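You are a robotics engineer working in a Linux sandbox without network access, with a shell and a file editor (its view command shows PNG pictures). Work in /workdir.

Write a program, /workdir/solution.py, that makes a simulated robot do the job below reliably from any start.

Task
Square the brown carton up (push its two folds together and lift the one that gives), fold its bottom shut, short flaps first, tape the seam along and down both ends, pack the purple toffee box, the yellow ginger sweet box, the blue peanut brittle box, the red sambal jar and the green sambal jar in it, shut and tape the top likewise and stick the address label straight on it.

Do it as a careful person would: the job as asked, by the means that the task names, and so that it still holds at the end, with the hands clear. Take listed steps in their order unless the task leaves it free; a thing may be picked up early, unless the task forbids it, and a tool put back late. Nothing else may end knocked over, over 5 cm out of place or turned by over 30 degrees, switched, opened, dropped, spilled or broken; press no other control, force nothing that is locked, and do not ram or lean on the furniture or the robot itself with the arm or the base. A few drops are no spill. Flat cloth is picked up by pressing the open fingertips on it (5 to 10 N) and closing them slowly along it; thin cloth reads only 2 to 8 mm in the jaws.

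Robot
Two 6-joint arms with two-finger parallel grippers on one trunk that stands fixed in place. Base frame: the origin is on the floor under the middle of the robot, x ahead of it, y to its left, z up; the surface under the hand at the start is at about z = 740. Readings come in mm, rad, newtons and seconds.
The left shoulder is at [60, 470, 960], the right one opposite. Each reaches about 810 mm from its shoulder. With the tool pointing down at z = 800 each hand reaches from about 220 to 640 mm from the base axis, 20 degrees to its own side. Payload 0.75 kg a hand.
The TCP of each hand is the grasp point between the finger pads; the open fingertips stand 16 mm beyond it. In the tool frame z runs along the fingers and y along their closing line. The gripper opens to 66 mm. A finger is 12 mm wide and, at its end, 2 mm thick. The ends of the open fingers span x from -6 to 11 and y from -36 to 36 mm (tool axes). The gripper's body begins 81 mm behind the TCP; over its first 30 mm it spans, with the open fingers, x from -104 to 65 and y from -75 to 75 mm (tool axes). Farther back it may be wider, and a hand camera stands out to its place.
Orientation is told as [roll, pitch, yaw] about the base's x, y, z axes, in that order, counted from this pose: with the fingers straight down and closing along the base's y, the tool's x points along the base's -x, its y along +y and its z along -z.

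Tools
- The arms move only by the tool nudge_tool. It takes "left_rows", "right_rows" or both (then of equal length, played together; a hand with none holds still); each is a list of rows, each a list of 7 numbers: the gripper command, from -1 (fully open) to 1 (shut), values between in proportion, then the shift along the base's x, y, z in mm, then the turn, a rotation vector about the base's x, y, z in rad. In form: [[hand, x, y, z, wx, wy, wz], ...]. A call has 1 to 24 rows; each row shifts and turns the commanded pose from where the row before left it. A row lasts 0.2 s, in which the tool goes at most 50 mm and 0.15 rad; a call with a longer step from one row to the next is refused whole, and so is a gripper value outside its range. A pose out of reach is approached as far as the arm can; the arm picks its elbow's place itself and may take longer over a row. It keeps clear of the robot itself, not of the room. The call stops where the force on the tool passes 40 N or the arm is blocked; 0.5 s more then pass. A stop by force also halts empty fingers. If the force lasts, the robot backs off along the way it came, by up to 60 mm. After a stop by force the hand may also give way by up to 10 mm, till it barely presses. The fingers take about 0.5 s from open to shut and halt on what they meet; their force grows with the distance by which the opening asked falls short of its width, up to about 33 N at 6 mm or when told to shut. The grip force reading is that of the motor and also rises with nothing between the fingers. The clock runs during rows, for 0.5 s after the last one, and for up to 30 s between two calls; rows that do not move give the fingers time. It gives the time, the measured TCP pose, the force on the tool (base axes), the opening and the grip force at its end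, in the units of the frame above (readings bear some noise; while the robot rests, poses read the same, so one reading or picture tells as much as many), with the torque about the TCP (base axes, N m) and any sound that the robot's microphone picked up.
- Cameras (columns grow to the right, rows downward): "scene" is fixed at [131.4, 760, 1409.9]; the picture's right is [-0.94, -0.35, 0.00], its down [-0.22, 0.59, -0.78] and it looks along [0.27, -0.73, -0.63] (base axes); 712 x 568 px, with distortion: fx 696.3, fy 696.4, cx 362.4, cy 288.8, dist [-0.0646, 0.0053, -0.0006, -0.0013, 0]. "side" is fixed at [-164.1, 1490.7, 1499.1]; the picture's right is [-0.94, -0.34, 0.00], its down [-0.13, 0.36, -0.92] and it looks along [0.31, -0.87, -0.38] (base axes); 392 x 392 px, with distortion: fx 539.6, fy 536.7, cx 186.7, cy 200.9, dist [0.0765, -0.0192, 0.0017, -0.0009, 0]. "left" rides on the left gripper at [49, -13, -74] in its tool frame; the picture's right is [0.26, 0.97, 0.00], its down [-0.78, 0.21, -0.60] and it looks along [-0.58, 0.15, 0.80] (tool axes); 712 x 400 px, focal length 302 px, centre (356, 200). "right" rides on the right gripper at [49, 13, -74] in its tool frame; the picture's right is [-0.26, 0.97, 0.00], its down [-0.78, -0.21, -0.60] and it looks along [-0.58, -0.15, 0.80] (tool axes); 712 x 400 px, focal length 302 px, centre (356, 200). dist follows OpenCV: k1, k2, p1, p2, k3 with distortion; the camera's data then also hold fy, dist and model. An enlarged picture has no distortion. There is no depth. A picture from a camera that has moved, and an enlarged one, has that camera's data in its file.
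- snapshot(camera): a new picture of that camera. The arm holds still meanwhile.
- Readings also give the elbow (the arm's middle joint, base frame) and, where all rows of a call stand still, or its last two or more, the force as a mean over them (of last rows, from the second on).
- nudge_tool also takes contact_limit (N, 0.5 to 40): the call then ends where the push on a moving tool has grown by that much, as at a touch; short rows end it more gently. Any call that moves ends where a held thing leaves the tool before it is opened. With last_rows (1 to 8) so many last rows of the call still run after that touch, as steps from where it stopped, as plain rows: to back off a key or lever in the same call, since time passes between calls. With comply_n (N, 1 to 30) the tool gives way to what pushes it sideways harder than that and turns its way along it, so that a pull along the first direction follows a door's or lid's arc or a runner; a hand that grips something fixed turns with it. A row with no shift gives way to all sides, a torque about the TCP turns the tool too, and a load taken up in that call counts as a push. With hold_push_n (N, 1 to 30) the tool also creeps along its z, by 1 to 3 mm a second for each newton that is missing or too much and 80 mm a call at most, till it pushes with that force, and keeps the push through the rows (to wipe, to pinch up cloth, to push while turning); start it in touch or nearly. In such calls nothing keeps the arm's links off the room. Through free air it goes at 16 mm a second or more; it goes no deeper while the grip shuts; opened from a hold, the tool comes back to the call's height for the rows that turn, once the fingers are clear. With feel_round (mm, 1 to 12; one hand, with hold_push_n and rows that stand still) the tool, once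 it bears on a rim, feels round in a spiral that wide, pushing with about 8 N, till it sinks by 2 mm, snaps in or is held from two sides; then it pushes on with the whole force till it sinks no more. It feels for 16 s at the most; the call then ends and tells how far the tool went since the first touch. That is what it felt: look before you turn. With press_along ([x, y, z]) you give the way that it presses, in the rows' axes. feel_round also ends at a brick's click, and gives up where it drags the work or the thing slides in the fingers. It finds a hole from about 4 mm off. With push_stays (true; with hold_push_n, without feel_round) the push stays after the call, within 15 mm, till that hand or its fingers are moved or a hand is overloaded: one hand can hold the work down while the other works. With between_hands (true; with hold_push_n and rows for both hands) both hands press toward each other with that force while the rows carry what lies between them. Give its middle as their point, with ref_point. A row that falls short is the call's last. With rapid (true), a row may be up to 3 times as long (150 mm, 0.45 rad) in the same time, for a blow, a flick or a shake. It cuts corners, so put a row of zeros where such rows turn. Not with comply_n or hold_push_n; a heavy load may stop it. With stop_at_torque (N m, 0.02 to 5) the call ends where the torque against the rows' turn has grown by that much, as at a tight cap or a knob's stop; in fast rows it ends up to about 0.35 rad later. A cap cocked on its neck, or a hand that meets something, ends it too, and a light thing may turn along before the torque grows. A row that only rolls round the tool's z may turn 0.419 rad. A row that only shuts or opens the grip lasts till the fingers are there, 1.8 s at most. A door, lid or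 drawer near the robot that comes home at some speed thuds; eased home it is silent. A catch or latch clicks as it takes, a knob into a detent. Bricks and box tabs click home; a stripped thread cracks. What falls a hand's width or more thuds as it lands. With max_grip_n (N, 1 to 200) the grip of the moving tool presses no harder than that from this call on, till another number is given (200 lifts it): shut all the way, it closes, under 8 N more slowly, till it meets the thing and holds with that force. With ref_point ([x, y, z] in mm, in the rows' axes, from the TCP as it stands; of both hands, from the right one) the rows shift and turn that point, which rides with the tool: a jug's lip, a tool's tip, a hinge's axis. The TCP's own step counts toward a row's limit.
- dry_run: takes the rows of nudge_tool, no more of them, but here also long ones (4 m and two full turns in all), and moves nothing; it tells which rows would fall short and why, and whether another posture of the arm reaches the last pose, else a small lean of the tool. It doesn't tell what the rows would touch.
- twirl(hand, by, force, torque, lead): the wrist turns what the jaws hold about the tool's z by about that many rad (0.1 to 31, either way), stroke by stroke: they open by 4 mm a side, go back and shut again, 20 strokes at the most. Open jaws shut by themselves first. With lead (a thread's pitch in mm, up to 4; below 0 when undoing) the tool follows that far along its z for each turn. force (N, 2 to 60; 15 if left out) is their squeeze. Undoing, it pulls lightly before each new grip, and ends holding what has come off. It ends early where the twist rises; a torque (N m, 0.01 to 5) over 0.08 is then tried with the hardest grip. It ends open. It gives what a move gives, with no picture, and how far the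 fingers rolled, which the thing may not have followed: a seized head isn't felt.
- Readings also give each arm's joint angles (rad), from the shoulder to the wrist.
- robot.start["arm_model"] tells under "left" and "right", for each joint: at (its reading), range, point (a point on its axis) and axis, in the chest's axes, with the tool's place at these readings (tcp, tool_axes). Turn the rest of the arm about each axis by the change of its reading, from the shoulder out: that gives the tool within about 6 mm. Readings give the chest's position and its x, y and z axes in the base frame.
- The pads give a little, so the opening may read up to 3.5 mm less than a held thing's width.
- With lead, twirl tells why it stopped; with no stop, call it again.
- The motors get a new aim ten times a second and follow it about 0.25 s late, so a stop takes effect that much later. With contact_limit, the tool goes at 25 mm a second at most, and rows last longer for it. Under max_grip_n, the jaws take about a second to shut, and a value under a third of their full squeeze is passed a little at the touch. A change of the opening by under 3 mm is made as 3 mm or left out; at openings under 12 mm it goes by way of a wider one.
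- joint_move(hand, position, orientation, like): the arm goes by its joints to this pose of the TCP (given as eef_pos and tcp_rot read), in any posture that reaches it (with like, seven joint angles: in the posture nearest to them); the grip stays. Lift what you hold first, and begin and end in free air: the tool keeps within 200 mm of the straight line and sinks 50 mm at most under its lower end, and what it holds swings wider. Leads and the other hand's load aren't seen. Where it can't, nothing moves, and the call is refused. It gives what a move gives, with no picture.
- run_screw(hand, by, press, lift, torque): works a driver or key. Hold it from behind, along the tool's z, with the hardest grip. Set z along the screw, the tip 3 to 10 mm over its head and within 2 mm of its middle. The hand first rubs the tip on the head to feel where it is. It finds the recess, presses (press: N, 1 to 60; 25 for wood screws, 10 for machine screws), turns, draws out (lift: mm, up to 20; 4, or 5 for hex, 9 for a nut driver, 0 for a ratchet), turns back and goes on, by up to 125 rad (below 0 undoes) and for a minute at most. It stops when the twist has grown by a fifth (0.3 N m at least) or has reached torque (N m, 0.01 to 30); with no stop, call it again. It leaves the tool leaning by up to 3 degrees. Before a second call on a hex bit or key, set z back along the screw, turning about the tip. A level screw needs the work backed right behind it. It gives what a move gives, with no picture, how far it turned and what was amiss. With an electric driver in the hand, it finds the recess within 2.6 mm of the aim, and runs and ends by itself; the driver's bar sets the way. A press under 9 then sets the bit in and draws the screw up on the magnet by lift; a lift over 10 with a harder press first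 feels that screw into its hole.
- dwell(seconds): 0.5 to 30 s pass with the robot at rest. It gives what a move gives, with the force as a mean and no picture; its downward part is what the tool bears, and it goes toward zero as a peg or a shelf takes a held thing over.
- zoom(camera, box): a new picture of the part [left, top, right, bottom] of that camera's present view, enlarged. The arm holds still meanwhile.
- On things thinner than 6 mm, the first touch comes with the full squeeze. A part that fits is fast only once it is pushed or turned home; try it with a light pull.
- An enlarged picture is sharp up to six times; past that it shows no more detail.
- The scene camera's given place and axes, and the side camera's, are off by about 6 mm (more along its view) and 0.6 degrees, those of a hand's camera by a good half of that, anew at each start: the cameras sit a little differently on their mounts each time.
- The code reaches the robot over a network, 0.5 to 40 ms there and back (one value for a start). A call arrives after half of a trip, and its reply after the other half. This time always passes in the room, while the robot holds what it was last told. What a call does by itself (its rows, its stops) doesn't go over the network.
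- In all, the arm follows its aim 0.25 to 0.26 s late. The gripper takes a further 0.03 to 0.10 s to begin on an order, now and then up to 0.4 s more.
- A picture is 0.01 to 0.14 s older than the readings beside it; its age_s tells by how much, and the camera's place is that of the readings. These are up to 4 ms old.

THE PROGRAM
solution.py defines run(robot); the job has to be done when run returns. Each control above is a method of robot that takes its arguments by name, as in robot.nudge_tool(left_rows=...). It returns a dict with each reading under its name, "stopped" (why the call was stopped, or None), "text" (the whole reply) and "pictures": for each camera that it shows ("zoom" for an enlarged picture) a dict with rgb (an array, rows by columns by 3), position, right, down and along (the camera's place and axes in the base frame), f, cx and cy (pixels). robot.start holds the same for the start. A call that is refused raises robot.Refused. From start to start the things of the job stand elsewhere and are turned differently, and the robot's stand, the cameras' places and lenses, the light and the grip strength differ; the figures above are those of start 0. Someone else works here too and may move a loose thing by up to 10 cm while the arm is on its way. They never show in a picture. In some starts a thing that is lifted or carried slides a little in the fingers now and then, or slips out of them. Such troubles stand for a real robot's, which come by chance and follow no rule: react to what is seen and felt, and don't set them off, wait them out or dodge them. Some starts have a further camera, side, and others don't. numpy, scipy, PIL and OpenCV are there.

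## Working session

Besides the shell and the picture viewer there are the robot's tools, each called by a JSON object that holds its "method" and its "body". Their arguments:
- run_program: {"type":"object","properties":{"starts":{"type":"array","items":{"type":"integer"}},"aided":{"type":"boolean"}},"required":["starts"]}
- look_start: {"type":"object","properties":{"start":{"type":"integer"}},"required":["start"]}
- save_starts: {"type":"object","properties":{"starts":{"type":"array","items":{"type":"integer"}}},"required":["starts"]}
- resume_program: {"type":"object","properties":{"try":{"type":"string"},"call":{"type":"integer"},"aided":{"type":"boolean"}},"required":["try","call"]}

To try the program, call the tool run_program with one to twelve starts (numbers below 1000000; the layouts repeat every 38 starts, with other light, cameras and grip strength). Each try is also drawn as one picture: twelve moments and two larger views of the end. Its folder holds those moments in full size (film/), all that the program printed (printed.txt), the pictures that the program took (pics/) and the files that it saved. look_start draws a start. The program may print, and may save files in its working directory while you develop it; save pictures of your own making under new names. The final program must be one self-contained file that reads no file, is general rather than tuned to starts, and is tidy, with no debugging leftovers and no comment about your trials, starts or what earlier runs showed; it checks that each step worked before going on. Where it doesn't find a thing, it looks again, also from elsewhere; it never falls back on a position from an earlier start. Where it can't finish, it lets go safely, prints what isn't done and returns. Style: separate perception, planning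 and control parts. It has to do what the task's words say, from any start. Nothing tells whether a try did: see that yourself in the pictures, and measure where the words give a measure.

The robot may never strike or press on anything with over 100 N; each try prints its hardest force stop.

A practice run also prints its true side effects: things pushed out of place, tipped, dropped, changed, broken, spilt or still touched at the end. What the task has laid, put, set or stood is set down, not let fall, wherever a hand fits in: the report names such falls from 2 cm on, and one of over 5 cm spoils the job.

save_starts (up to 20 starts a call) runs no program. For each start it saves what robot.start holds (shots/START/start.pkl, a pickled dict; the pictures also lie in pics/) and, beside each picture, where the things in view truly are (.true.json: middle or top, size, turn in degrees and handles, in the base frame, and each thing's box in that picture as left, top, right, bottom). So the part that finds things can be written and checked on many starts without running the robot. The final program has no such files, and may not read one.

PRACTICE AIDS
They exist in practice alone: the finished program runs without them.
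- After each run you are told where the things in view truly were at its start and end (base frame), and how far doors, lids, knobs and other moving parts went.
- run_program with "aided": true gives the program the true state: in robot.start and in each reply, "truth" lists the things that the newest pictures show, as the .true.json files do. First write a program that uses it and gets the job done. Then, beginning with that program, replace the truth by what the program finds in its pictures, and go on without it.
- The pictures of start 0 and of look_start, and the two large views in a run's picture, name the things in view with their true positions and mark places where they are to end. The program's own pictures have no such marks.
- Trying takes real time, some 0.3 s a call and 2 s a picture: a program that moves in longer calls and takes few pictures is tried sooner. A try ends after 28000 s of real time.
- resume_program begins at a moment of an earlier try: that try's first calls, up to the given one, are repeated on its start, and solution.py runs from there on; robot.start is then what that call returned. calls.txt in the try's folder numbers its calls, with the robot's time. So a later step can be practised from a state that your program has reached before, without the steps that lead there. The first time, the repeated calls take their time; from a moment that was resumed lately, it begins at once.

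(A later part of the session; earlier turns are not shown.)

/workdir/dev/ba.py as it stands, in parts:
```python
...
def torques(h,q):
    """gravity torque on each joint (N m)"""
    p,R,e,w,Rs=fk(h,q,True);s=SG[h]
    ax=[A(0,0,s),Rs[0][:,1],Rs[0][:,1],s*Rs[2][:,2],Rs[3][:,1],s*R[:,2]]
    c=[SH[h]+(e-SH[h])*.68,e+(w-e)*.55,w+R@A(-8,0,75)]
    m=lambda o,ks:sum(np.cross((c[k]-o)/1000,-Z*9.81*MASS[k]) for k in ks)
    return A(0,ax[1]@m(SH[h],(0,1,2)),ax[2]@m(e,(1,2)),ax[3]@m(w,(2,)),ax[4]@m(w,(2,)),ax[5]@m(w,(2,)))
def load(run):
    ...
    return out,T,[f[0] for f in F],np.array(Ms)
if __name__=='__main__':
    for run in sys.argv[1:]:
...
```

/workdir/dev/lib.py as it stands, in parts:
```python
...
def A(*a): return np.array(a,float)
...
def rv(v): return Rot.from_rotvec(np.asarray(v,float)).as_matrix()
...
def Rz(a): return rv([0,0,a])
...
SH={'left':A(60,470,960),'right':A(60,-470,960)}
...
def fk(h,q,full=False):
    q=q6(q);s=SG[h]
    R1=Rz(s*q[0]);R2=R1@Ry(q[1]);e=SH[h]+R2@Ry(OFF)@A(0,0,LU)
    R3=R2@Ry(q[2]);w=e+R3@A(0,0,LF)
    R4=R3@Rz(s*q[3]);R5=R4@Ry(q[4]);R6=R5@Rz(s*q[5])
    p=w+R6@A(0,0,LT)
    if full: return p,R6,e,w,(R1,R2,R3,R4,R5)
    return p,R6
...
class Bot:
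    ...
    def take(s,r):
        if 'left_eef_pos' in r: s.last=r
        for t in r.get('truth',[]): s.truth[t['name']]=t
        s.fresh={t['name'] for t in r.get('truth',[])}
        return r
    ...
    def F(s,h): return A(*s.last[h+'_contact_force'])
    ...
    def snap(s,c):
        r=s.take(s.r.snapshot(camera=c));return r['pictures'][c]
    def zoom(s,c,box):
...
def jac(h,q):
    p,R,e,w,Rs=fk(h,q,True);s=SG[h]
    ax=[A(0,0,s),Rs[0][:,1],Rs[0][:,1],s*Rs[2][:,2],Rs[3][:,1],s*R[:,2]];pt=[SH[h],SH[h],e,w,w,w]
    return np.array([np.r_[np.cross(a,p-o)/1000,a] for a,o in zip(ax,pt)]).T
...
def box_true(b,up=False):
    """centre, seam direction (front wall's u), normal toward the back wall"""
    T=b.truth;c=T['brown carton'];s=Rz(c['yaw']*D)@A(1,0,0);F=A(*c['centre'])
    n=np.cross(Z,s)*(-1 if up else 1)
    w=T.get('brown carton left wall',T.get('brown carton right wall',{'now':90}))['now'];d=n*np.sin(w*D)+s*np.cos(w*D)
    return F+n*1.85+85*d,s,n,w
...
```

```bash
cd /workdir/dev; cat > ba3.py <<'E'
from ba import *
np.set_printoptions(precision=2,linewidth=200)
run=sys.argv[1];out,T,F,Ms=pickle.load(open(f'm_{run}.pkl','rb'));N=len(out)
x0,P0,R0s,e0=pickle.load(open(f'p_{run}.pkl','rb'))
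Ms=Ms[np.abs(e0)<3]
tau=[torques(h,r['q']) if r else None for h,r,c in out]
NP=15;G=2*NP+7
def pose(x,i):
    h,r,c=out[i];C=np.column_stack([c['right'],c['down'],c['along']])
    if r is None: y=x[2*NP:];return np.r_[c['position']+y[:3],(rv(y[3:6]*D)@C).ravel(),1+y[6],0,0]
    y=x[:NP] if h=='left' else x[NP:2*NP]
    p,R=fk(h,r['q']+(y[:6]+x[G+6*i:G+6*i+6])*D)
    return np.r_[p+R@(r['R'].T@(c['position']-r['p'])+y[6:9]),(R@rv(y[9:12]*D)@r['R'].T@C).ravel(),1+y[12],y[13]/302,y[14]/302]
sig=np.r_[np.tile(np.r_[[2]*6,[3]*3,[.4]*3,.01,2,2],2),[6]*3,[.6]*3,.01,[float(sys.argv[2])]*(6*N)]
a=np.array([F[i][k] for i,k,_,_ in Ms]);b=np.array([F[j][k] for _,_,j,k in Ms]);I,J=Ms[:,0],Ms[:,2]
def ray(V,a):
    d=np.c_[(a+V[:,13:15])*V[:,12:13],np.ones(len(a))];d/=np.linalg.norm(d,axis=1)[:,None];return np.einsum('nij,nj->ni',V[:,3:12].reshape(-1,3,3),d)
def epi(U,V):
    u,v,t=ray(U,a),ray(V,b),V[:,:3]-U[:,:3];tu,tv=np.cross(t,u),np.cross(t,v)
    return 302*(tu*v).sum(1)/np.sqrt((tu**2).sum(1)+(tv**2).sum(1))
x=np.zeros(len(sig));x[:6]=x0[:6];x[NP:NP+6]=x0[18:24];x[6:12]=x0[12:18];x[NP+6:NP+12]=x0[30:36];x[2*NP:2*NP+6]=x0[36:]
for it in range(12):
    V=np.array([pose(x,i) for i in range(N)]);r=epi(V[I],V[J]);dV=np.zeros((N*15,len(x)))
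    for i in range(N):
        for k in list(range(G))+list(range(G+6*i,G+6*i+6)):
            y=x.copy();y[k]+=1e-3*sig[k];dV[15*i:15*i+15,k]=(pose(y,i)-V[i])/1e-3
    E=np.eye(15)*1e-6;Ja=np.column_stack([(epi(V[I]+e,V[J])-r)/1e-6 for e in E]+[(epi(V[I],V[J]+e)-r)/1e-6 for e in E])
    cols=np.c_[I[:,None]*15+np.arange(15),J[:,None]*15+np.arange(15)];S=sp.csr_matrix((Ja.ravel(),cols.ravel(),np.arange(0,Ja.size+1,30)),shape=(len(r),15*N))
    w=1/(1+(r/.7)**2)/1.;H=dV.T@(S.T@sp.diags(w)@S@dV);x=x+sig*np.linalg.solve(H+np.eye(len(x)),-dV.T@(S.T@(w*r))-x/sig)
print('median',np.median(np.abs(r)))
for y in (x[:NP],x[NP:2*NP]): print(y[:6],y[6:9],y[9:12],y[12]*100,y[13:])
print(x[2*NP:G]);sd=np.sqrt(np.diag(np.linalg.inv(H+np.eye(len(x)))))*sig
d=x[G:].reshape(N,6);print('per-picture sd',d[1:].std(0),'posterior',np.median(sd[G:].reshape(N,6),axis=0))
for h in SH:
  id=[i for i in range(N) if out[i][0]==h]
  for j in range(6):
    t=np.array([tau[i][j] for i in id]);mv=np.array([np.sign(out[i][1]['qc'][j]-out[i][1]['qp'][j]) for i in id]);q=np.array([out[i][1]['q'][j] for i in id])
    X=np.c_[np.ones(len(id)),t,np.tanh(t/.03),mv,np.sin(q),np.cos(q)];c=np.linalg.solve(X.T@X+.1*np.eye(6),X.T@d[id,j]);print(h,j,c[1:],d[id,j].std().round(2),(d[id,j]-X@c).std().round(2))
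u,v,t=ray(V[I],a),ray(V[J],b),V[J,:3]-V[I,:3];n=np.cross(u,v);ok=(np.abs(r)<.7)&(np.linalg.norm(n,axis=1)>.3)
X=(V[I,:3]+u*((np.cross(t,v)*n).sum(1)/(n*n).sum(1))[:,None])[ok]
for nm,rad in (('address label',35),('brown carton back wall',45),('purple toffee box',22),('yellow ginger sweet box',22),('blue peanut brittle box',22)):
    c=A(*T[nm]['centre']);k=(np.linalg.norm(X[:,:2]-c[:2],axis=1)<rad)&(abs(X[:,2]-c[2])<40);print(nm,k.sum(),np.median(X[k,2]).round(1),'true',c[2]+T[nm]['size'][2]/2)
pickle.dump((V,x),open(f'v_{run}.pkl','wb'))
E
python3 ba3.py 056_start3 .5; python3 ba3.py 056_start29 .5
```

```text
median 0.18929750672740264
[ 0.07  0.61 -0.44  1.26 -1.64  1.93] [-1.75  2.6   4.64] [ 0.01  0.2  -0.11] -0.32996182679397545 [-0.16 -0.44]
[ 0.86  0.47  0.11 -3.77 -0.67 -0.51] [ 3.84 -0.37  2.5 ] [ 0.18 -0.07  0.  ] -0.26905686178635413 [-0.17 -0.42]
[ 3.28 -8.35 -8.37 -0.67 -0.15  0.73 -0.01]
per-picture sd [0.09 0.08 0.12 0.08 0.12 0.11] posterior [0.15 0.17 0.23 0.17 0.21 0.21]
left 0 [ 0.    0.   -0.   -0.    0.05] 0.09 0.09
left 1 [-0.01 -0.04  0.01  0.02  0.14] 0.08 0.07
left 2 [-0.08  0.19 -0.   -0.12  0.02] 0.12 0.11
left 3 [-0.    0.04 -0.    0.05 -0.05] 0.08 0.07
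left 4 [-0.07  0.08  0.01 -0.01 -0.08] 0.12 0.1
left 5 [-0.01 -0.02  0.03  0.02  0.03] 0.12 0.12
right 0 [ 0.    0.   -0.02 -0.02  0.07] 0.09 0.08
right 1 [ 0.05 -0.05  0.01 -0.18  0.11] 0.09 0.08
right 2 [-0.05  0.    0.01  0.17 -0.01] 0.12 0.11
right 3 [ 0.03  0.01 -0.01  0.09 -0.21] 0.08 0.07
right 4 [-0.23  0.03 -0.04 -0.06 -0.15] 0.12 0.1
right 5 [-0.01 -0.04  0.04 -0.03  0.11] 0.1 0.09
address label 52 812.7 true 815.0
median 0.18471439735453088
[ 0.04 -0.04  0.28  0.56 -0.91  1.13] [-1.42  1.21  3.19] [ 0.18 -0.29 -0.06] -0.2611509928142514 [-0.08 -0.06]
[-0.5   0.11 -0.06  0.98  0.5   2.42] [-2.57 -1.59 -1.8 ] [-0.06  0.03  0.11] -0.26332537455750155 [-0.17 -0.32]
[ 1.98 -2.67 -5.92 -0.18  0.03 -0.77 -0.01]
per-picture sd [0.08 0.08 0.11 0.09 0.11 0.12] posterior [0.16 0.18 0.25 0.19 0.23 0.23]
left 0 [ 0.    0.    0.04 -0.12  0.07] 0.08 0.07
left 1 [ 0.    0.03 -0.01  0.03 -0.09] 0.07 0.07
left 2 [-0.12  0.03  0.05  0.41  0.14] 0.12 0.09
left 3 [-0.11  0.04  0.06 -0.01 -0.04] 0.09 0.08
left 4 [ 0.22 -0.01 -0.02 -0.19 -0.15] 0.11 0.11
left 5 [ 0.    0.08  0.   -0.01 -0.03] 0.11 0.11
right 0 [0.   0.   0.   0.05 0.03] 0.08 0.08
right 1 [-0.05  0.09 -0.01  0.24  0.05] 0.09 0.08
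right 2 [ 0.02 -0.06  0.03  0.06  0.09] 0.1 0.09
right 3 [-0.18 -0.    0.   -0.04  0.1 ] 0.09 0.08
right 4 [ 0.04  0.05 -0.02  0.11 -0.07] 0.1 0.1
right 5 [ 0.    0.05 -0.04  0.01  0.01] 0.12 0.11
address label 28 816.3 true 815.0Traceback (most recent call last):
  File "/workdir/dev/ba3.py", line 42, in <module>
    c=A(*T[nm]['centre']);k=(np.linalg.norm(X[:,:2]-c[:2],axis=1)<rad)&(abs(X[:,2]-c[2])<40);print(nm,k.sum(),np.median(X[k,2]).round(1),'true',c[2]+T[nm]['size'][2]/2)
                                                                                                                                                     ~~~~~^^^^^^^^
KeyError: 'size'
Traceback (most recent call last):
  File "/workdir/dev/ba3.py", line 42, in <module>
    c=A(*T[nm]['centre']);k=(np.linalg.norm(X[:,:2]-c[:2],axis=1)<rad)&(abs(X[:,2]-c[2])<40);print(nm,k.sum(),np.median(X[k,2]).round(1),'true',c[2]+T[nm]['size'][2]/2)
                                                                                                                                                     ~~~~~^^^^^^^^
KeyError: 'size'
```

```bash
cd /workdir/dev; cat > t1.py <<'E'
from ba import *
np.set_printoptions(precision=2,linewidth=200)
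for run in ('056_start3','056_start29'):
  out,T,F,Ms=pickle.load(open(f'm_{run}.pkl','rb'))
  for h in SH:
    Rr=[r for k,r,c in out if k==h];tau=np.array([torques(h,r['q']) for r in Rr])
    e=np.array([r['qc']-r['q'] for r in Rr])/D;mv=np.array([np.tanh((r['qc']-r['qp'])/.03) for r in Rr])
    TQ=np.array([jac(h,r['q']).T@np.r_[r['F'],r['T']] for r in Rr])
    o=''
    for j in range(6):
        X=np.c_[np.ones(len(e)),mv[:,j],tau[:,j],mv[:,j]*abs(tau[:,j])];c=np.linalg.solve(X.T@X+.01*np.eye(4),X.T@e[:,j])
        X2=np.c_[np.ones(len(e)),e[:,j]];c2=np.linalg.lstsq(X2,TQ[:,j],rcond=None)[0]
        print(run[4:],h,j,'e=',c,'sd',e[:,j].std().round(2),(e[:,j]-X@c).std().round(2),' tq=',c2,(TQ[:,j]-X2@c2).std().round(2))
E
python3 t1.py; cat fitk.py | head -30
```

```text
start3 left 0 e= [0.11 0.27 0.   0.  ] sd 0.64 0.59  tq= [ 0.04 -0.04] 0.21
start3 left 1 e= [ 1.36  0.41 -0.38  0.06] sd 0.86 0.65  tq= [ 0.11 -0.1 ] 0.23
start3 left 2 e= [ 2.25 -4.02 -0.41  1.35] sd 0.95 0.78  tq= [ 0.41 -0.3 ] 0.58
start3 left 3 e= [-0.03  0.4  -0.87 -0.67] sd 1.43 1.38  tq= [-0.04  0.01] 0.11
start3 left 4 e= [-1.29  0.47 -1.79 -3.55] sd 1.16 1.13  tq= [0.15 0.05] 0.42
start3 left 5 e= [  0.1   -0.35 -16.1    2.36] sd 1.48 1.35  tq= [0.   0.01] 0.04
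start3 right 0 e= [-0.1   0.16  0.    0.  ] sd 0.73 0.71  tq= [0.04 0.07] 0.26
start3 right 1 e= [ 0.52 -0.84 -0.15  0.26] sd 1.22 1.02  tq= [0.06 0.01] 0.2
start3 right 2 e= [-0.96 -2.8   0.44  1.02] sd 1.43 1.28  tq= [-0.04 -0.23] 0.6
start3 right 3 e= [-0.16  0.53 -0.01 -1.19] sd 1.6 1.57  tq= [ 0.01 -0.02] 0.11
start3 right 4 e= [-1.22  0.17 -0.32 -1.63] sd 1.39 1.38  tq= [0.04 0.12] 0.43
start3 right 5 e= [ -0.21  -0.37 -23.74 -16.5 ] sd 1.8 1.39  tq= [-0.    0.01] 0.03
start29 left 0 e= [0.14 0.28 0.   0.  ] sd 0.62 0.56  tq= [0.01 0.01] 0.28
start29 left 1 e= [ 1.41  0.31 -0.37  0.08] sd 0.81 0.57  tq= [ 0.06 -0.05] 0.3
start29 left 2 e= [ 2.24 -4.52 -0.56  1.52] sd 0.93 0.7  tq= [ 0.17 -0.37] 0.6
start29 left 3 e= [ 0.08  0.43 -1.41 -2.01] sd 1.36 1.32  tq= [-0.02 -0.01] 0.1
start29 left 4 e= [-0.9   0.31 -0.52 -2.26] sd 1.1 1.08  tq= [0.09 0.04] 0.4
start29 left 5 e= [  0.18  -0.19 -18.56  -1.12] sd 1.37 1.22  tq= [-0.01  0.01] 0.04
start29 right 0 e= [-0.01  0.18  0.    0.  ] sd 0.63 0.6  tq= [0.02 0.05] 0.24
start29 right 1 e= [ 0.35 -0.73 -0.15  0.24] sd 1.28 1.1  tq= [ 0.05 -0.03] 0.22
start29 right 2 e= [-0.46 -3.32  0.4   1.17] sd 1.49 1.34  tq= [ 0.05 -0.15] 0.62
start29 right 3 e= [-0.27  0.51 -0.53 -1.15] sd 1.47 1.43  tq= [0. 0.] 0.11
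start29 right 4 e= [-1.47  0.2  -0.84 -2.33] sd 1.45 1.44  tq= [0.07 0.08] 0.43
start29 right 5 e= [ -0.05  -0.25 -22.11 -12.75] sd 1.64 1.35  tq= [0.   0.01] 0.03
import sys;sys.path.insert(0,'/workdir/dev')
from lib import *
import pickle
np.set_printoptions(precision=2)
rec=pickle.load(open(sys.argv[1],'rb'))
for h in SH:
    X=[];Y=[];Q=[]
    for hh,(p,R),q,F,T in rec:
        if hh!=h: continue
        qc=best_q(h,p,R,near=q)[0]
        if qc is None: continue
        X.append(qc-q);Y.append(-jac(h,q).T@np.r_[F,T]);Q.append(q)
    X=np.array(X);Y=np.array(Y);print(h,len(X))
    for j in range(6):
        M=np.c_[X[:,j],np.ones(len(X))];k=np.linalg.lstsq(M,Y[:,j],rcond=None)[0];r=Y[:,j]-M@k
        print(j,'k,off',k,'res',r.std().round(3),'dq deg pct',np.percentile(X[:,j]/D,[2,16,50,84,98]))
    for i in range(100,112): print(X[i]/D,Y[i])
    break
```

```bash
cd /workdir/dev; cat > lay.py <<'E'
from lib import *
import glob,pickle
def layout(i):
    T={}
    for f in glob.glob(f'/workdir/shots/{i}/pics/*.true.json'):
        d=json.load(open(f));d=d if isinstance(d,list) else next(v for v in d.values() if isinstance(v,list))
        for t in d: T[t['name']]=t
    return T
if __name__=='__main__':
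    ims=[];k=.17
    COL={'purple':(160,40,140),'yellow':(0,220,240),'blue':(255,90,0),'red s':(0,0,230),'green':(0,170,0),'red t':(0,120,255),'addre':(255,255,255),'label':(60,60,60),'carton l':(200,200,200)}
    px=lambda P:np.round(np.c_[(580-P[:,1])*k,(880-P[:,0])*k]).astype(np.int32)
    def rect(c,sx,sy,yaw): return px(A(*c[:2])+np.array([[1,1],[1,-1],[-1,-1],[-1,1]])*A(sx,sy)/2@Rz(yaw*D)[:2,:2].T)
    for i in range(38):
        T=layout(i);im=np.full((125,215,3),140,np.uint8);im[int((880-180)*k):]=40
        for n,t in T.items():
            if n=='brown carton': cv2.fillPoly(im,[rect(A(*t['centre'])+Rz(t['yaw']*D)@A(85,0,0),410,271,t['yaw'])],(70,120,160))
        for n,t in T.items():
            for key,c in COL.items():
                if n.startswith(key): cv2.fillPoly(im,[rect(t['centre'],*t['size'][:2],t['yaw'])],c)
        cv2.putText(im,str(i),(2,12),0,.4,(0,0,0),1);ims.append(np.pad(im,((1,1),(1,1),(0,0))))
    ims+=[ims[0]*0]*4
    cv2.imwrite('v.png',np.vstack([np.hstack(ims[r*7:r*7+7]) for r in range(6)]))
    S=[pickle.load(open(f'/workdir/shots/{i}/start.pkl','rb')) for i in range(38)]
    print(np.ptp([s['chest position'] for s in S],axis=0),np.ptp([s['arm_model']['left']['point'][1] for s in S],axis=0),sum('side' in s['pictures'] for s in S))
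    print(np.array([s['left_eef_pos']+s['right_eef_pos'] for s in S]).min(0),np.array([s['left_eef_pos']+s['right_eef_pos'] for s in S]).max(0))
E
python3 lay.py
```

```text
[0.4 0.4 0.3] [0. 0. 0.] 38
[ 263.8  102.9  966.1  272.3 -690.8  962.7] [ 467.2  472.4 1088.   393.2   31.  1085.7]
```

View /workdir/dev/v.png

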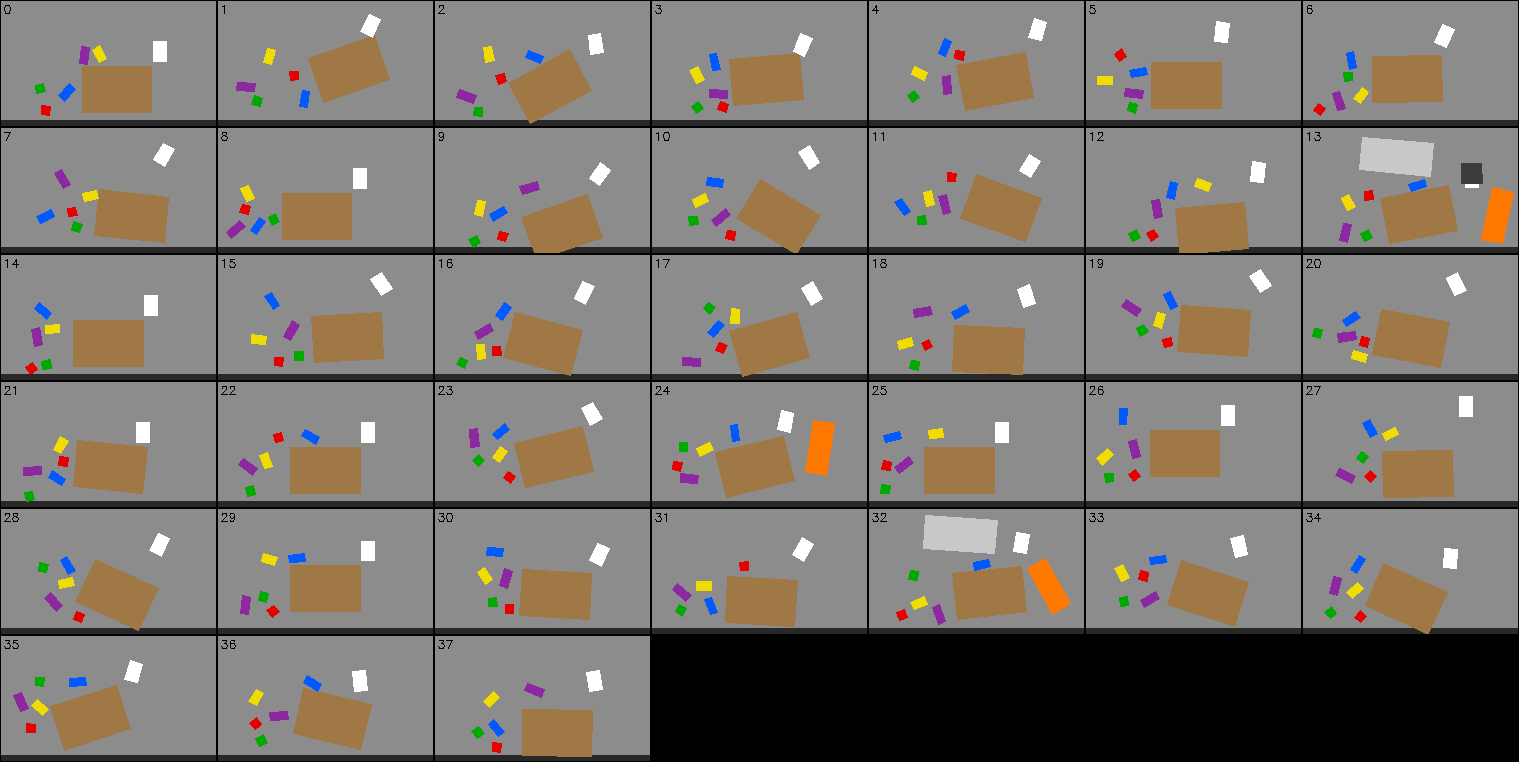

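```bash
cd /workdir; ls; ls dev; wc -l dev/*.py; cat dev/lib.py
```

```text
dev
pics
runs
shots
solution.py
start0
__pycache__
ba.py
ba2.py
ba3.py
c.sh
cat.py
fitk.py
gun.py
l.sh
last.sh
lay.py
lib.py
m0.png
m1.png
m2.png
m3.png
m_056_start29.pkl
m_056_start3.pkl
mask.png
mont.py
p_056_start29.pkl
p_056_start3.pkl
steps.py
t1.py
tab.py
v.png
v2.png
   34 dev/ba.py
   31 dev/ba2.py
   43 dev/ba3.py
   14 dev/cat.py
   18 dev/fitk.py
   45 dev/gun.py
   26 dev/lay.py
  287 dev/lib.py
    9 dev/mont.py
   69 dev/steps.py
   13 dev/t1.py
   13 dev/tab.py
  602 total
import numpy as np, cv2, json, os
from scipy.spatial.transform import Rotation as Rot
np.set_printoptions(precision=1,suppress=True,linewidth=160)
R0=np.diag([-1.,1,-1])
def A(*a): return np.array(a,float)
def unit(v): v=np.asarray(v,float); return v/np.linalg.norm(v)
def rv(v): return Rot.from_rotvec(np.asarray(v,float)).as_matrix()
def logR(R): return Rot.from_matrix(R).as_rotvec()
def Rx(a): return rv([a,0,0])
def Ry(a): return rv([0,a,0])
def Rz(a): return rv([0,0,a])
D=np.pi/180
def rpy2R(r): return Rot.from_euler('xyz',r).as_matrix()@R0
def R2rpy(R): return Rot.from_matrix(R@R0).as_euler('xyz')
def frame(z,y=None,x=None):
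    z=unit(z)
    if y is not None:
        y=np.asarray(y,float); y=unit(y-z*(y@z)); x=np.cross(y,z)
    else:
        x=np.asarray(x,float); x=unit(x-z*(x@z)); y=np.cross(z,x)
    return np.column_stack([x,y,z])
SH={'left':A(60,470,960),'right':A(60,-470,960)}
SG={'left':-1,'right':1}
LU,LF,LT,OFF=305.9,300.,199.8,0.1965
LO=A(-3.054,-1.815,0.035,-3.054,-1.8326,-3.054);HI=A(3.054,1.2217,3.107,3.054,2.199,3.054)
def q6(q): q=np.asarray(q,float); return q[[0,1,3,4,5,6]] if len(q)==7 else q
def fk(h,q,full=False):
    q=q6(q);s=SG[h]
    R1=Rz(s*q[0]);R2=R1@Ry(q[1]);e=SH[h]+R2@Ry(OFF)@A(0,0,LU)
    R3=R2@Ry(q[2]);w=e+R3@A(0,0,LF)
    R4=R3@Rz(s*q[3]);R5=R4@Ry(q[4]);R6=R5@Rz(s*q[5])
    p=w+R6@A(0,0,LT)
    if full: return p,R6,e,w,(R1,R2,R3,R4,R5)
    return p,R6
def ik(h,p,R):
    s=SG[h];w=p-R[:,2]*LT-SH[h]
    az=np.arctan2(w[1],w[0]);r=np.hypot(w[0],w[1]);d=np.linalg.norm(w)
    if d>LU+LF-0.01 or d<20: return []
    a=np.arctan2(r,w[2])-np.arccos((LU**2+d*d-LF**2)/(2*LU*d))
    b=np.arctan2(r-LU*np.sin(a),w[2]-LU*np.cos(a))
    if b<a: b+=2*np.pi
    q1=a-OFF;q2=b-q1
    M=(Rz(az)@Ry(b)).T@R
    out=[]
    for sg in (1,-1):
        q4=sg*np.arccos(np.clip(M[2,2],-1,1));q3=np.arctan2(sg*M[1,2],sg*M[0,2]);q5=np.arctan2(sg*M[2,1],-sg*M[2,0])
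        out.append(A(s*az,q1,q2,s*q3,q4,s*q5))
    return out
def margin(q): return np.minimum(q-LO,HI-q).min()
class Bot:
    def __init__(s,robot,quiet=False):
        s.r=robot;s.last=robot.start;s.truth={};s.take(robot.start);s.quiet=quiet
        s.g={h:float(np.clip(1-2*s.w(h)/66,-1,1)) for h in SH}
        for h in SH:
            if s.last[h+'_finger_force']>3: s.g[h]=1.
        s.cmd={h:(s.p(h),s.R(h)) for h in SH}
        s.n=0;s.rec=[]
    def take(s,r):
        if 'left_eef_pos' in r: s.last=r
        for t in r.get('truth',[]): s.truth[t['name']]=t
        s.fresh={t['name'] for t in r.get('truth',[])}
        return r
    def p(s,h): return A(*s.last[h+'_eef_pos'])
    def R(s,h): return rpy2R(s.last[h+'_tcp_rot'])
    def q(s,h): return q6(s.last[h+'_joint angles'])
    def F(s,h): return A(*s.last[h+'_contact_force'])
    def w(s,h): return s.last[h+'_grip_width']
    def show(s,tag='',hs=SH):
        o=f"{tag} t={s.last['time']:.1f}"
        for h in hs:
            o+=f" | {h[0]} p={s.p(h)} dp={s.p(h)-s.cmd[h][0]} dR={logR(s.R(h)@s.cmd[h][1].T)/D} F={s.F(h)} w={s.w(h):.1f}/{s.last[h+'_finger_force']:.0f}"
        extra=[l for l in s.last['text'].split('\n') if not l.startswith(('stops so far','time','left_','right_','chest','left joints','right joints'))]
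        if extra: o+=' ## '+' / '.join(extra).replace('the force on the tool changed by as much as was asked; the commanded pose now lies on the row\'s line, as far along as the tool got','TOUCH').replace(' (the readings are from after the stop); the commanded pose is now the measured one','')
        print(o)
    def path(s,paths,step=25,astep=0.1,tag='',**kw):
        """paths: {hand:[(p,R,g)...]} equal length waypoint lists, absolute commanded poses"""
        n=len(next(iter(paths.values())));rows={h:[] for h in paths};cur=dict(s.cmd);poses={h:[] for h in paths}
        for i in range(n):
            k=1;seg={}
            for h in paths:
                w=paths[h][i];p=cur[h][0] if w[0] is None else np.asarray(w[0],float);R=cur[h][1] if w[1] is None else w[1]
                if len(w)>2 and w[2] is not None: s.g[h]=w[2]
                seg[h]=(p-cur[h][0],logR(R@cur[h][1].T),p,R)
                k=max(k,int(np.ceil(np.linalg.norm(seg[h][0])/step-1e-6)),int(np.ceil(np.linalg.norm(seg[h][1])/astep-1e-6)))
            for h in paths:
                for j in range(k):
                    rows[h].append([float(s.g[h])]+list(seg[h][0]/k)+list(seg[h][1]/k))
                    poses[h].append((cur[h][0]+seg[h][0]*(j+1)/k,rv(seg[h][1]*(j+1)/k)@cur[h][1]))
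                cur[h]=seg[h][2:]
        N=len(next(iter(rows.values())))
        for a in range(0,N,24):
            r=s.take(s.r.nudge_tool(**{h+'_rows':[[float(x) for x in y] for y in rows[h][a:a+24]] for h in rows},**kw))
            for h in rows:
                s.cmd[h]=poses[h][min(a+24,N)-1]
                if not kw and not r['stopped']: s.rec.append((h,s.cmd[h],s.q(h),s.F(h),A(*r[h+'_wrist_torque'])))
            if r['stopped']:
                if not s.quiet: s.show(tag,paths)
                for h in rows: s.cmd[h]=(s.p(h),s.R(h))
                return r
        if not s.quiet: s.show(tag,paths)
        return r
    def go(s,h,p=None,R=None,g=None,**kw): return s.path({h:[(p,R,g)]},**kw)
    def rel(s,h,d,R=None,g=None,**kw): return s.go(h,s.cmd[h][0]+np.asarray(d,float),R,g,**kw)
    def grip(s,h,g,**kw): return s.path({h:[(None,None,g)]*2},**kw)
    def jm(s,h,p,R,like=None):
        kw={}
        if like is not None: kw['like']=[float(x) for x in np.insert(like,2,0)]
        r=s.take(s.r.joint_move(hand=h,position=[float(x) for x in p],orientation=[float(x) for x in R2rpy(R)],**kw));s.cmd[h]=(np.asarray(p,float),R)
        if not s.quiet: s.show('jm',[h])
        return r
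    def snap(s,c):
        r=s.take(s.r.snapshot(camera=c));return r['pictures'][c]
    def zoom(s,c,box):
        r=s.take(s.r.zoom(camera=c,box=[float(b) for b in box]));return r['pictures']['zoom']
    def zoom_at(s,c,P,half,cam):
        u=project(cam,[P])[0];d=(np.asarray(P)-cam['position'])@cam['along'];k=half*cam['f']/d
        H,W=cam['rgb'].shape[:2];kx=min(k*W/H,W/2);k=min(k,H/2)
        x=np.clip(u[0],kx,W-kx);y=np.clip(u[1],k,H-k)
        return s.zoom(c,[x-kx,y-k,x+kx,y+k])
    def carton(s):
        T=s.truth;c=T['brown carton']
        g=lambda n:(f"{T['brown carton '+n]['now']:.0f}" if 'brown carton '+n in T else '?')+('' if 'brown carton '+n in s.fresh else '~')
        print('   carton',c['centre'],c['yaw'],c['tilt'],'wall',g('left wall'),'bot LRFB',*[g(a+' bottom flap') for a in ('left','right','front','back')],'top',*[g(a+' top flap') for a in ('left','right','front','back')])
def project(c,P):
    P=np.asarray(P,float)-c['position'];x=P@c['right'];y=P@c['down'];z=P@c['along'];x=x/z;y=y/z
    if c.get('dist') is not None:
        k1,k2,p1,p2,k3=c['dist'];r2=x*x+y*y;k=1+k1*r2+k2*r2*r2+k3*r2**3
        x,y=x*k+2*p1*x*y+p2*(r2+2*x*x),y*k+p1*(r2+2*y*y)+2*p2*x*y
    return np.stack([c['cx']+c['f']*x,c['cy']+c.get('fy',c['f'])*y],-1)
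def rays(c,uv):
    uv=np.asarray(uv,float).reshape(-1,2);K=np.array([[c['f'],0,c['cx']],[0,c.get('fy',c['f']),c['cy']],[0,0,1]])
    xy=cv2.undistortPoints(uv[:,None],K,np.asarray(c['dist'],float) if c.get('dist') is not None else None)[:,0]
    return xy[:,:1]*c['right']+xy[:,1:]*c['down']+c['along']
def onplane(c,uv,z):
    d=rays(c,uv);return c['position']+d*((z-c['position'][2])/d[:,2])[:,None]
def loadpic(f):
    c={k:(np.array(v) if isinstance(v,list) else v) for k,v in json.load(open(f[:-4]+'.json')).items()};c['rgb']=cv2.imread(f)[:,:,::-1].copy();return c
CAMP={'left':A(49,-13,-74),'right':A(49,13,-74)}
def _cr(r,a):
    a=unit(a);r=A(*r);r=unit(r-a*(r@a));return np.column_stack([r,np.cross(a,r),a])
CAMR={'left':_cr([0.258,0.966,0],[-0.577,0.153,0.802]),'right':_cr([-0.258,0.966,0],[-0.577,-0.153,0.802])}
def look_pose(h,target,R,dist,px=(356,110)):
    d=R@CAMR[h]@unit([(px[0]-356)/301.5,(px[1]-200)/301.5,1])
    return np.asarray(target,float)-d*dist-R@CAMP[h]
import sys
def logto(name='log.txt'):
    sys.stdout=open(name,'w',buffering=1)
def jac(h,q):
    p,R,e,w,Rs=fk(h,q,True);s=SG[h]
    ax=[A(0,0,s),Rs[0][:,1],Rs[0][:,1],s*Rs[2][:,2],Rs[3][:,1],s*R[:,2]];pt=[SH[h],SH[h],e,w,w,w]
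    return np.array([np.r_[np.cross(a,p-o)/1000,a] for a,o in zip(ax,pt)]).T
def settle(b,T,n=3,tol=1.5,**kw):
    """T: {hand:(p,R)}; moves there and trims the command until the reading matches"""
    b.path({h:[T[h]] for h in T},**kw)
    for i in range(n):
        P={}
        for h,(p,R) in T.items():
            e=p-b.p(h);a=logR(R@b.R(h).T)
            if np.linalg.norm(e)>tol or np.linalg.norm(a)>.02: P[h]=[(b.cmd[h][0]+e*.9,rv(a*.8)@b.cmd[h][1])]
        if not P: break
        b.path(P,**kw)
def tip2tcp(p,R): return np.asarray(p,float)-R[:,2]*16
Z=A(0,0,1)
def rectify(c,O,ex,ey,xr,yr,res=1.):
    xs=np.arange(xr[0],xr[1],res);ys=np.arange(yr[1],yr[0],-res)
    P=np.asarray(O)+xs[None,:,None]*ex+ys[:,None,None]*ey
    uv=project(c,P.reshape(-1,3)).reshape(len(ys),len(xs),2).astype(np.float32)
    return cv2.remap(c['rgb'],uv[...,0],uv[...,1],cv2.INTER_LINEAR)
def grid(im,xr,yr,res,step=20):
    im=im.copy()
    for x in range(int(np.ceil(xr[0]/step))*step,int(xr[1]),step):
        i=int((x-xr[0])/res);im[::4,i]=255;cv2.putText(im,str(x),(i+2,12),0,.4,(255,255,0),1)
    for y in range(int(np.ceil(yr[0]/step))*step,int(yr[1]),step):
        i=min(int((yr[1]-y)/res),len(im)-1);im[i,::4]=255;cv2.putText(im,str(y),(2,i-2),0,.4,(255,255,0),1)
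    return im
def tr(b,n):
    t=b.truth.get(n)
    print('   ',n,'' if n in b.fresh else '(stale)',{k:v for k,v in t.items() if k not in('name',)} if t else None)
def about(b,h,P,w,**kw):
    """turn the commanded pose about world point P"""
    n=max(1,int(np.ceil(np.linalg.norm(w)/.05)));p,R=b.cmd[h]
    return b.path({h:[(P+rv(w*k/n)@(p-P),rv(w*k/n)@R) for k in range(1,n+1)]},**kw)
def best_q(h,p,R,near=None):
    S=[q for q in ik(h,p,R)]
    if not S: return None,-9
    if near is None: q=max(S,key=margin)
    else: q=min(S,key=lambda q:np.abs(q-near).sum())
    return q,margin(q)
def path_margin(h,poses):
    """for each wrist branch the least joint margin along the poses"""
    out=[]
    for br in (0,1):
        m=9;prev=None;q0=None
        for p,R in poses:
            S=ik(h,p,R)
            if not S: m=-9;break
            q=S[br]
            if prev is not None: q=prev+(q-prev+np.pi)%(2*np.pi)-np.pi
            else: q0=q
            prev=q;m=min(m,margin(q))
        out.append((round(m,2),q0))
    return out
def pick_branch(h,poses):
    return max(path_margin(h,poses),key=lambda t:t[0])
def allc(b):
    for n,t in b.truth.items():
        if n.startswith('brown') and n in b.fresh: print('      ',n[13:],t.get('centre',t.get('top')),t.get('now',''),t.get('axis',''))
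def jgo(b,T,**kw):
    """T {hand:(p,R)}: straight line for the wrist centre, wrist joints interpolated (branch 0)"""
    P={}
    for h,(p,R) in T.items():
        q0=best_q(h,*b.cmd[h],near=b.q(h))[0]
        if q0 is None: q0=b.q(h)
        q1=ik(h,p,R)[0 if q0[4]>0 else 1]
        if margin(q1)<0: print('!!margin',h,q1)
        P[h]=(q0,q1,b.cmd[h][0],p)
    n=max(int(np.abs(q1-q0).max()/.1)+1 for q0,q1,_,_ in P.values());W={}
    for h,(q0,q1,p0,p1) in P.items():
        W[h]=[(p0+(p1-p0)*a,fk(h,q0+(q1-q0)*a)[1]) for a in np.linspace(0,1,n+1)[1:]]
    return b.path(W,**{**dict(step=45,astep=.14),**kw})
def boot(robot):
    logto()
    if 'left_eef_pos' not in robot.start: robot.start=robot.dwell(seconds=.5)
    return Bot(robot)
def press(b,hs,d,N,n=8,**kw):
    hs=[hs] if isinstance(hs,str) else hs
    r=b.path({h:[(None,None)]*n for h in hs},hold_push_n=N,press_along=[float(x) for x in unit(d)],**kw)
    for h in hs: b.cmd[h]=(b.p(h),b.cmd[h][1])
    return r

def land(b,h,N=9):
    """down in plain steps until the table bears N; returns the read height"""
    for i in range(25):
        b.rel(h,-Z*(4 if b.F(h)[2]<3 else 2))
        if b.F(h)[2]>N: return b.p(h)[2]
def toz(b,h,z):
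    for i in range(8):
        e=z-b.p(h)[2]
        if abs(e)<.7: break
        b.rel(h,Z*np.clip(e*1.3,-4,4))
def box_true(b,up=False):
    """centre, seam direction (front wall's u), normal toward the back wall"""
    T=b.truth;c=T['brown carton'];s=Rz(c['yaw']*D)@A(1,0,0);F=A(*c['centre'])
    n=np.cross(Z,s)*(-1 if up else 1)
    w=T.get('brown carton left wall',T.get('brown carton right wall',{'now':90}))['now'];d=n*np.sin(w*D)+s*np.cos(w*D)
    return F+n*1.85+85*d,s,n,w
def track(b,P,gain=.8,fmax=16,every=1,bias=None,**kw):
    """P {hand:[(p,R)..]}: follows the poses with the readings"""
    bias={h:np.zeros(3) for h in P} if bias is None else bias;n=len(next(iter(P.values())))
    for i in range(0,n,every):
        r=b.path({h:[(p+bias[h],R) for p,R in P[h][i:i+every]] for h in P},**kw)
        if r['stopped']: return None
        for h in P:
            e=(P[h][min(i+every,n)-1][0]-b.p(h))*gain;F=b.F(h);f=np.linalg.norm(F)
            if f>fmax:
                d=F/f;e-=d*min(0,e@d);e+=d*(f-fmax)*.5
            bias[h]=bias[h]+e
    return bias
def gun_T(be,gp=(-50,-17,0)):
    """tool axes and TCP in the gun frame"""
    return frame(A(np.sin(be),0,-np.cos(be)),y=A(0,1,0)),A(*gp)
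ROLLER=A(141,-50,0)
def gun_tool(P,phi,s,T):
    """tool pose that puts the roller at P, gx turned phi from straight down toward +s"""
    gx=-Z*np.cos(phi)+s*np.sin(phi);gy=s*np.cos(phi)+Z*np.sin(phi);G=np.column_stack([gx,gy,np.cross(gx,gy)])
    return P+G@(T[1]-ROLLER),G@T[0]
def softik(h,q,p,R,pt=np.zeros(3),wr=150.,lam=8.):
    """joints near q that put tool point pt where (p,R) has it and the axes nearly so"""
    q0=q.copy();q=q.copy();P=p+R@pt
    for i in range(25):
        pp,RR=fk(h,q);J=jac(h,q);r=RR@pt
        Jp=J[:3]*1000+np.cross(J[3:].T,r).T
        Am=np.vstack([Jp,wr*J[3:],lam*np.eye(6)]);e=np.r_[P-pp-r,wr*logR(R@RR.T),lam*(q0-q)]
        d=np.linalg.lstsq(Am,e,rcond=None)[0];q=np.clip(q+d*min(1,.3/max(np.abs(d).max(),1e-9)),LO+.05,HI-.05)
        if np.abs(d).max()<1e-4: break
    return q
def qpath(b,Q,**kw):
    """Q {hand:[q..]}: joint-space polyline as tool rows"""
    n=len(next(iter(Q.values())));cur={h:b.qc.get(h,b.q(h)) for h in Q};W={h:[] for h in Q}
    for i in range(n):
        k=max(int(np.abs(Q[h][i]-cur[h]).max()/.09)+1 for h in Q)
        for h in Q:
            W[h]+=[fk(h,cur[h]+(Q[h][i]-cur[h])*(j+1)/k) for j in range(k)];cur[h]=Q[h][i]
    r=b.path(W,**{**dict(step=45,astep=.14),**kw})
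    for h in Q: b.qc[h]=b.q(h) if r['stopped'] else cur[h]
    return r
Bot.qc={}
```

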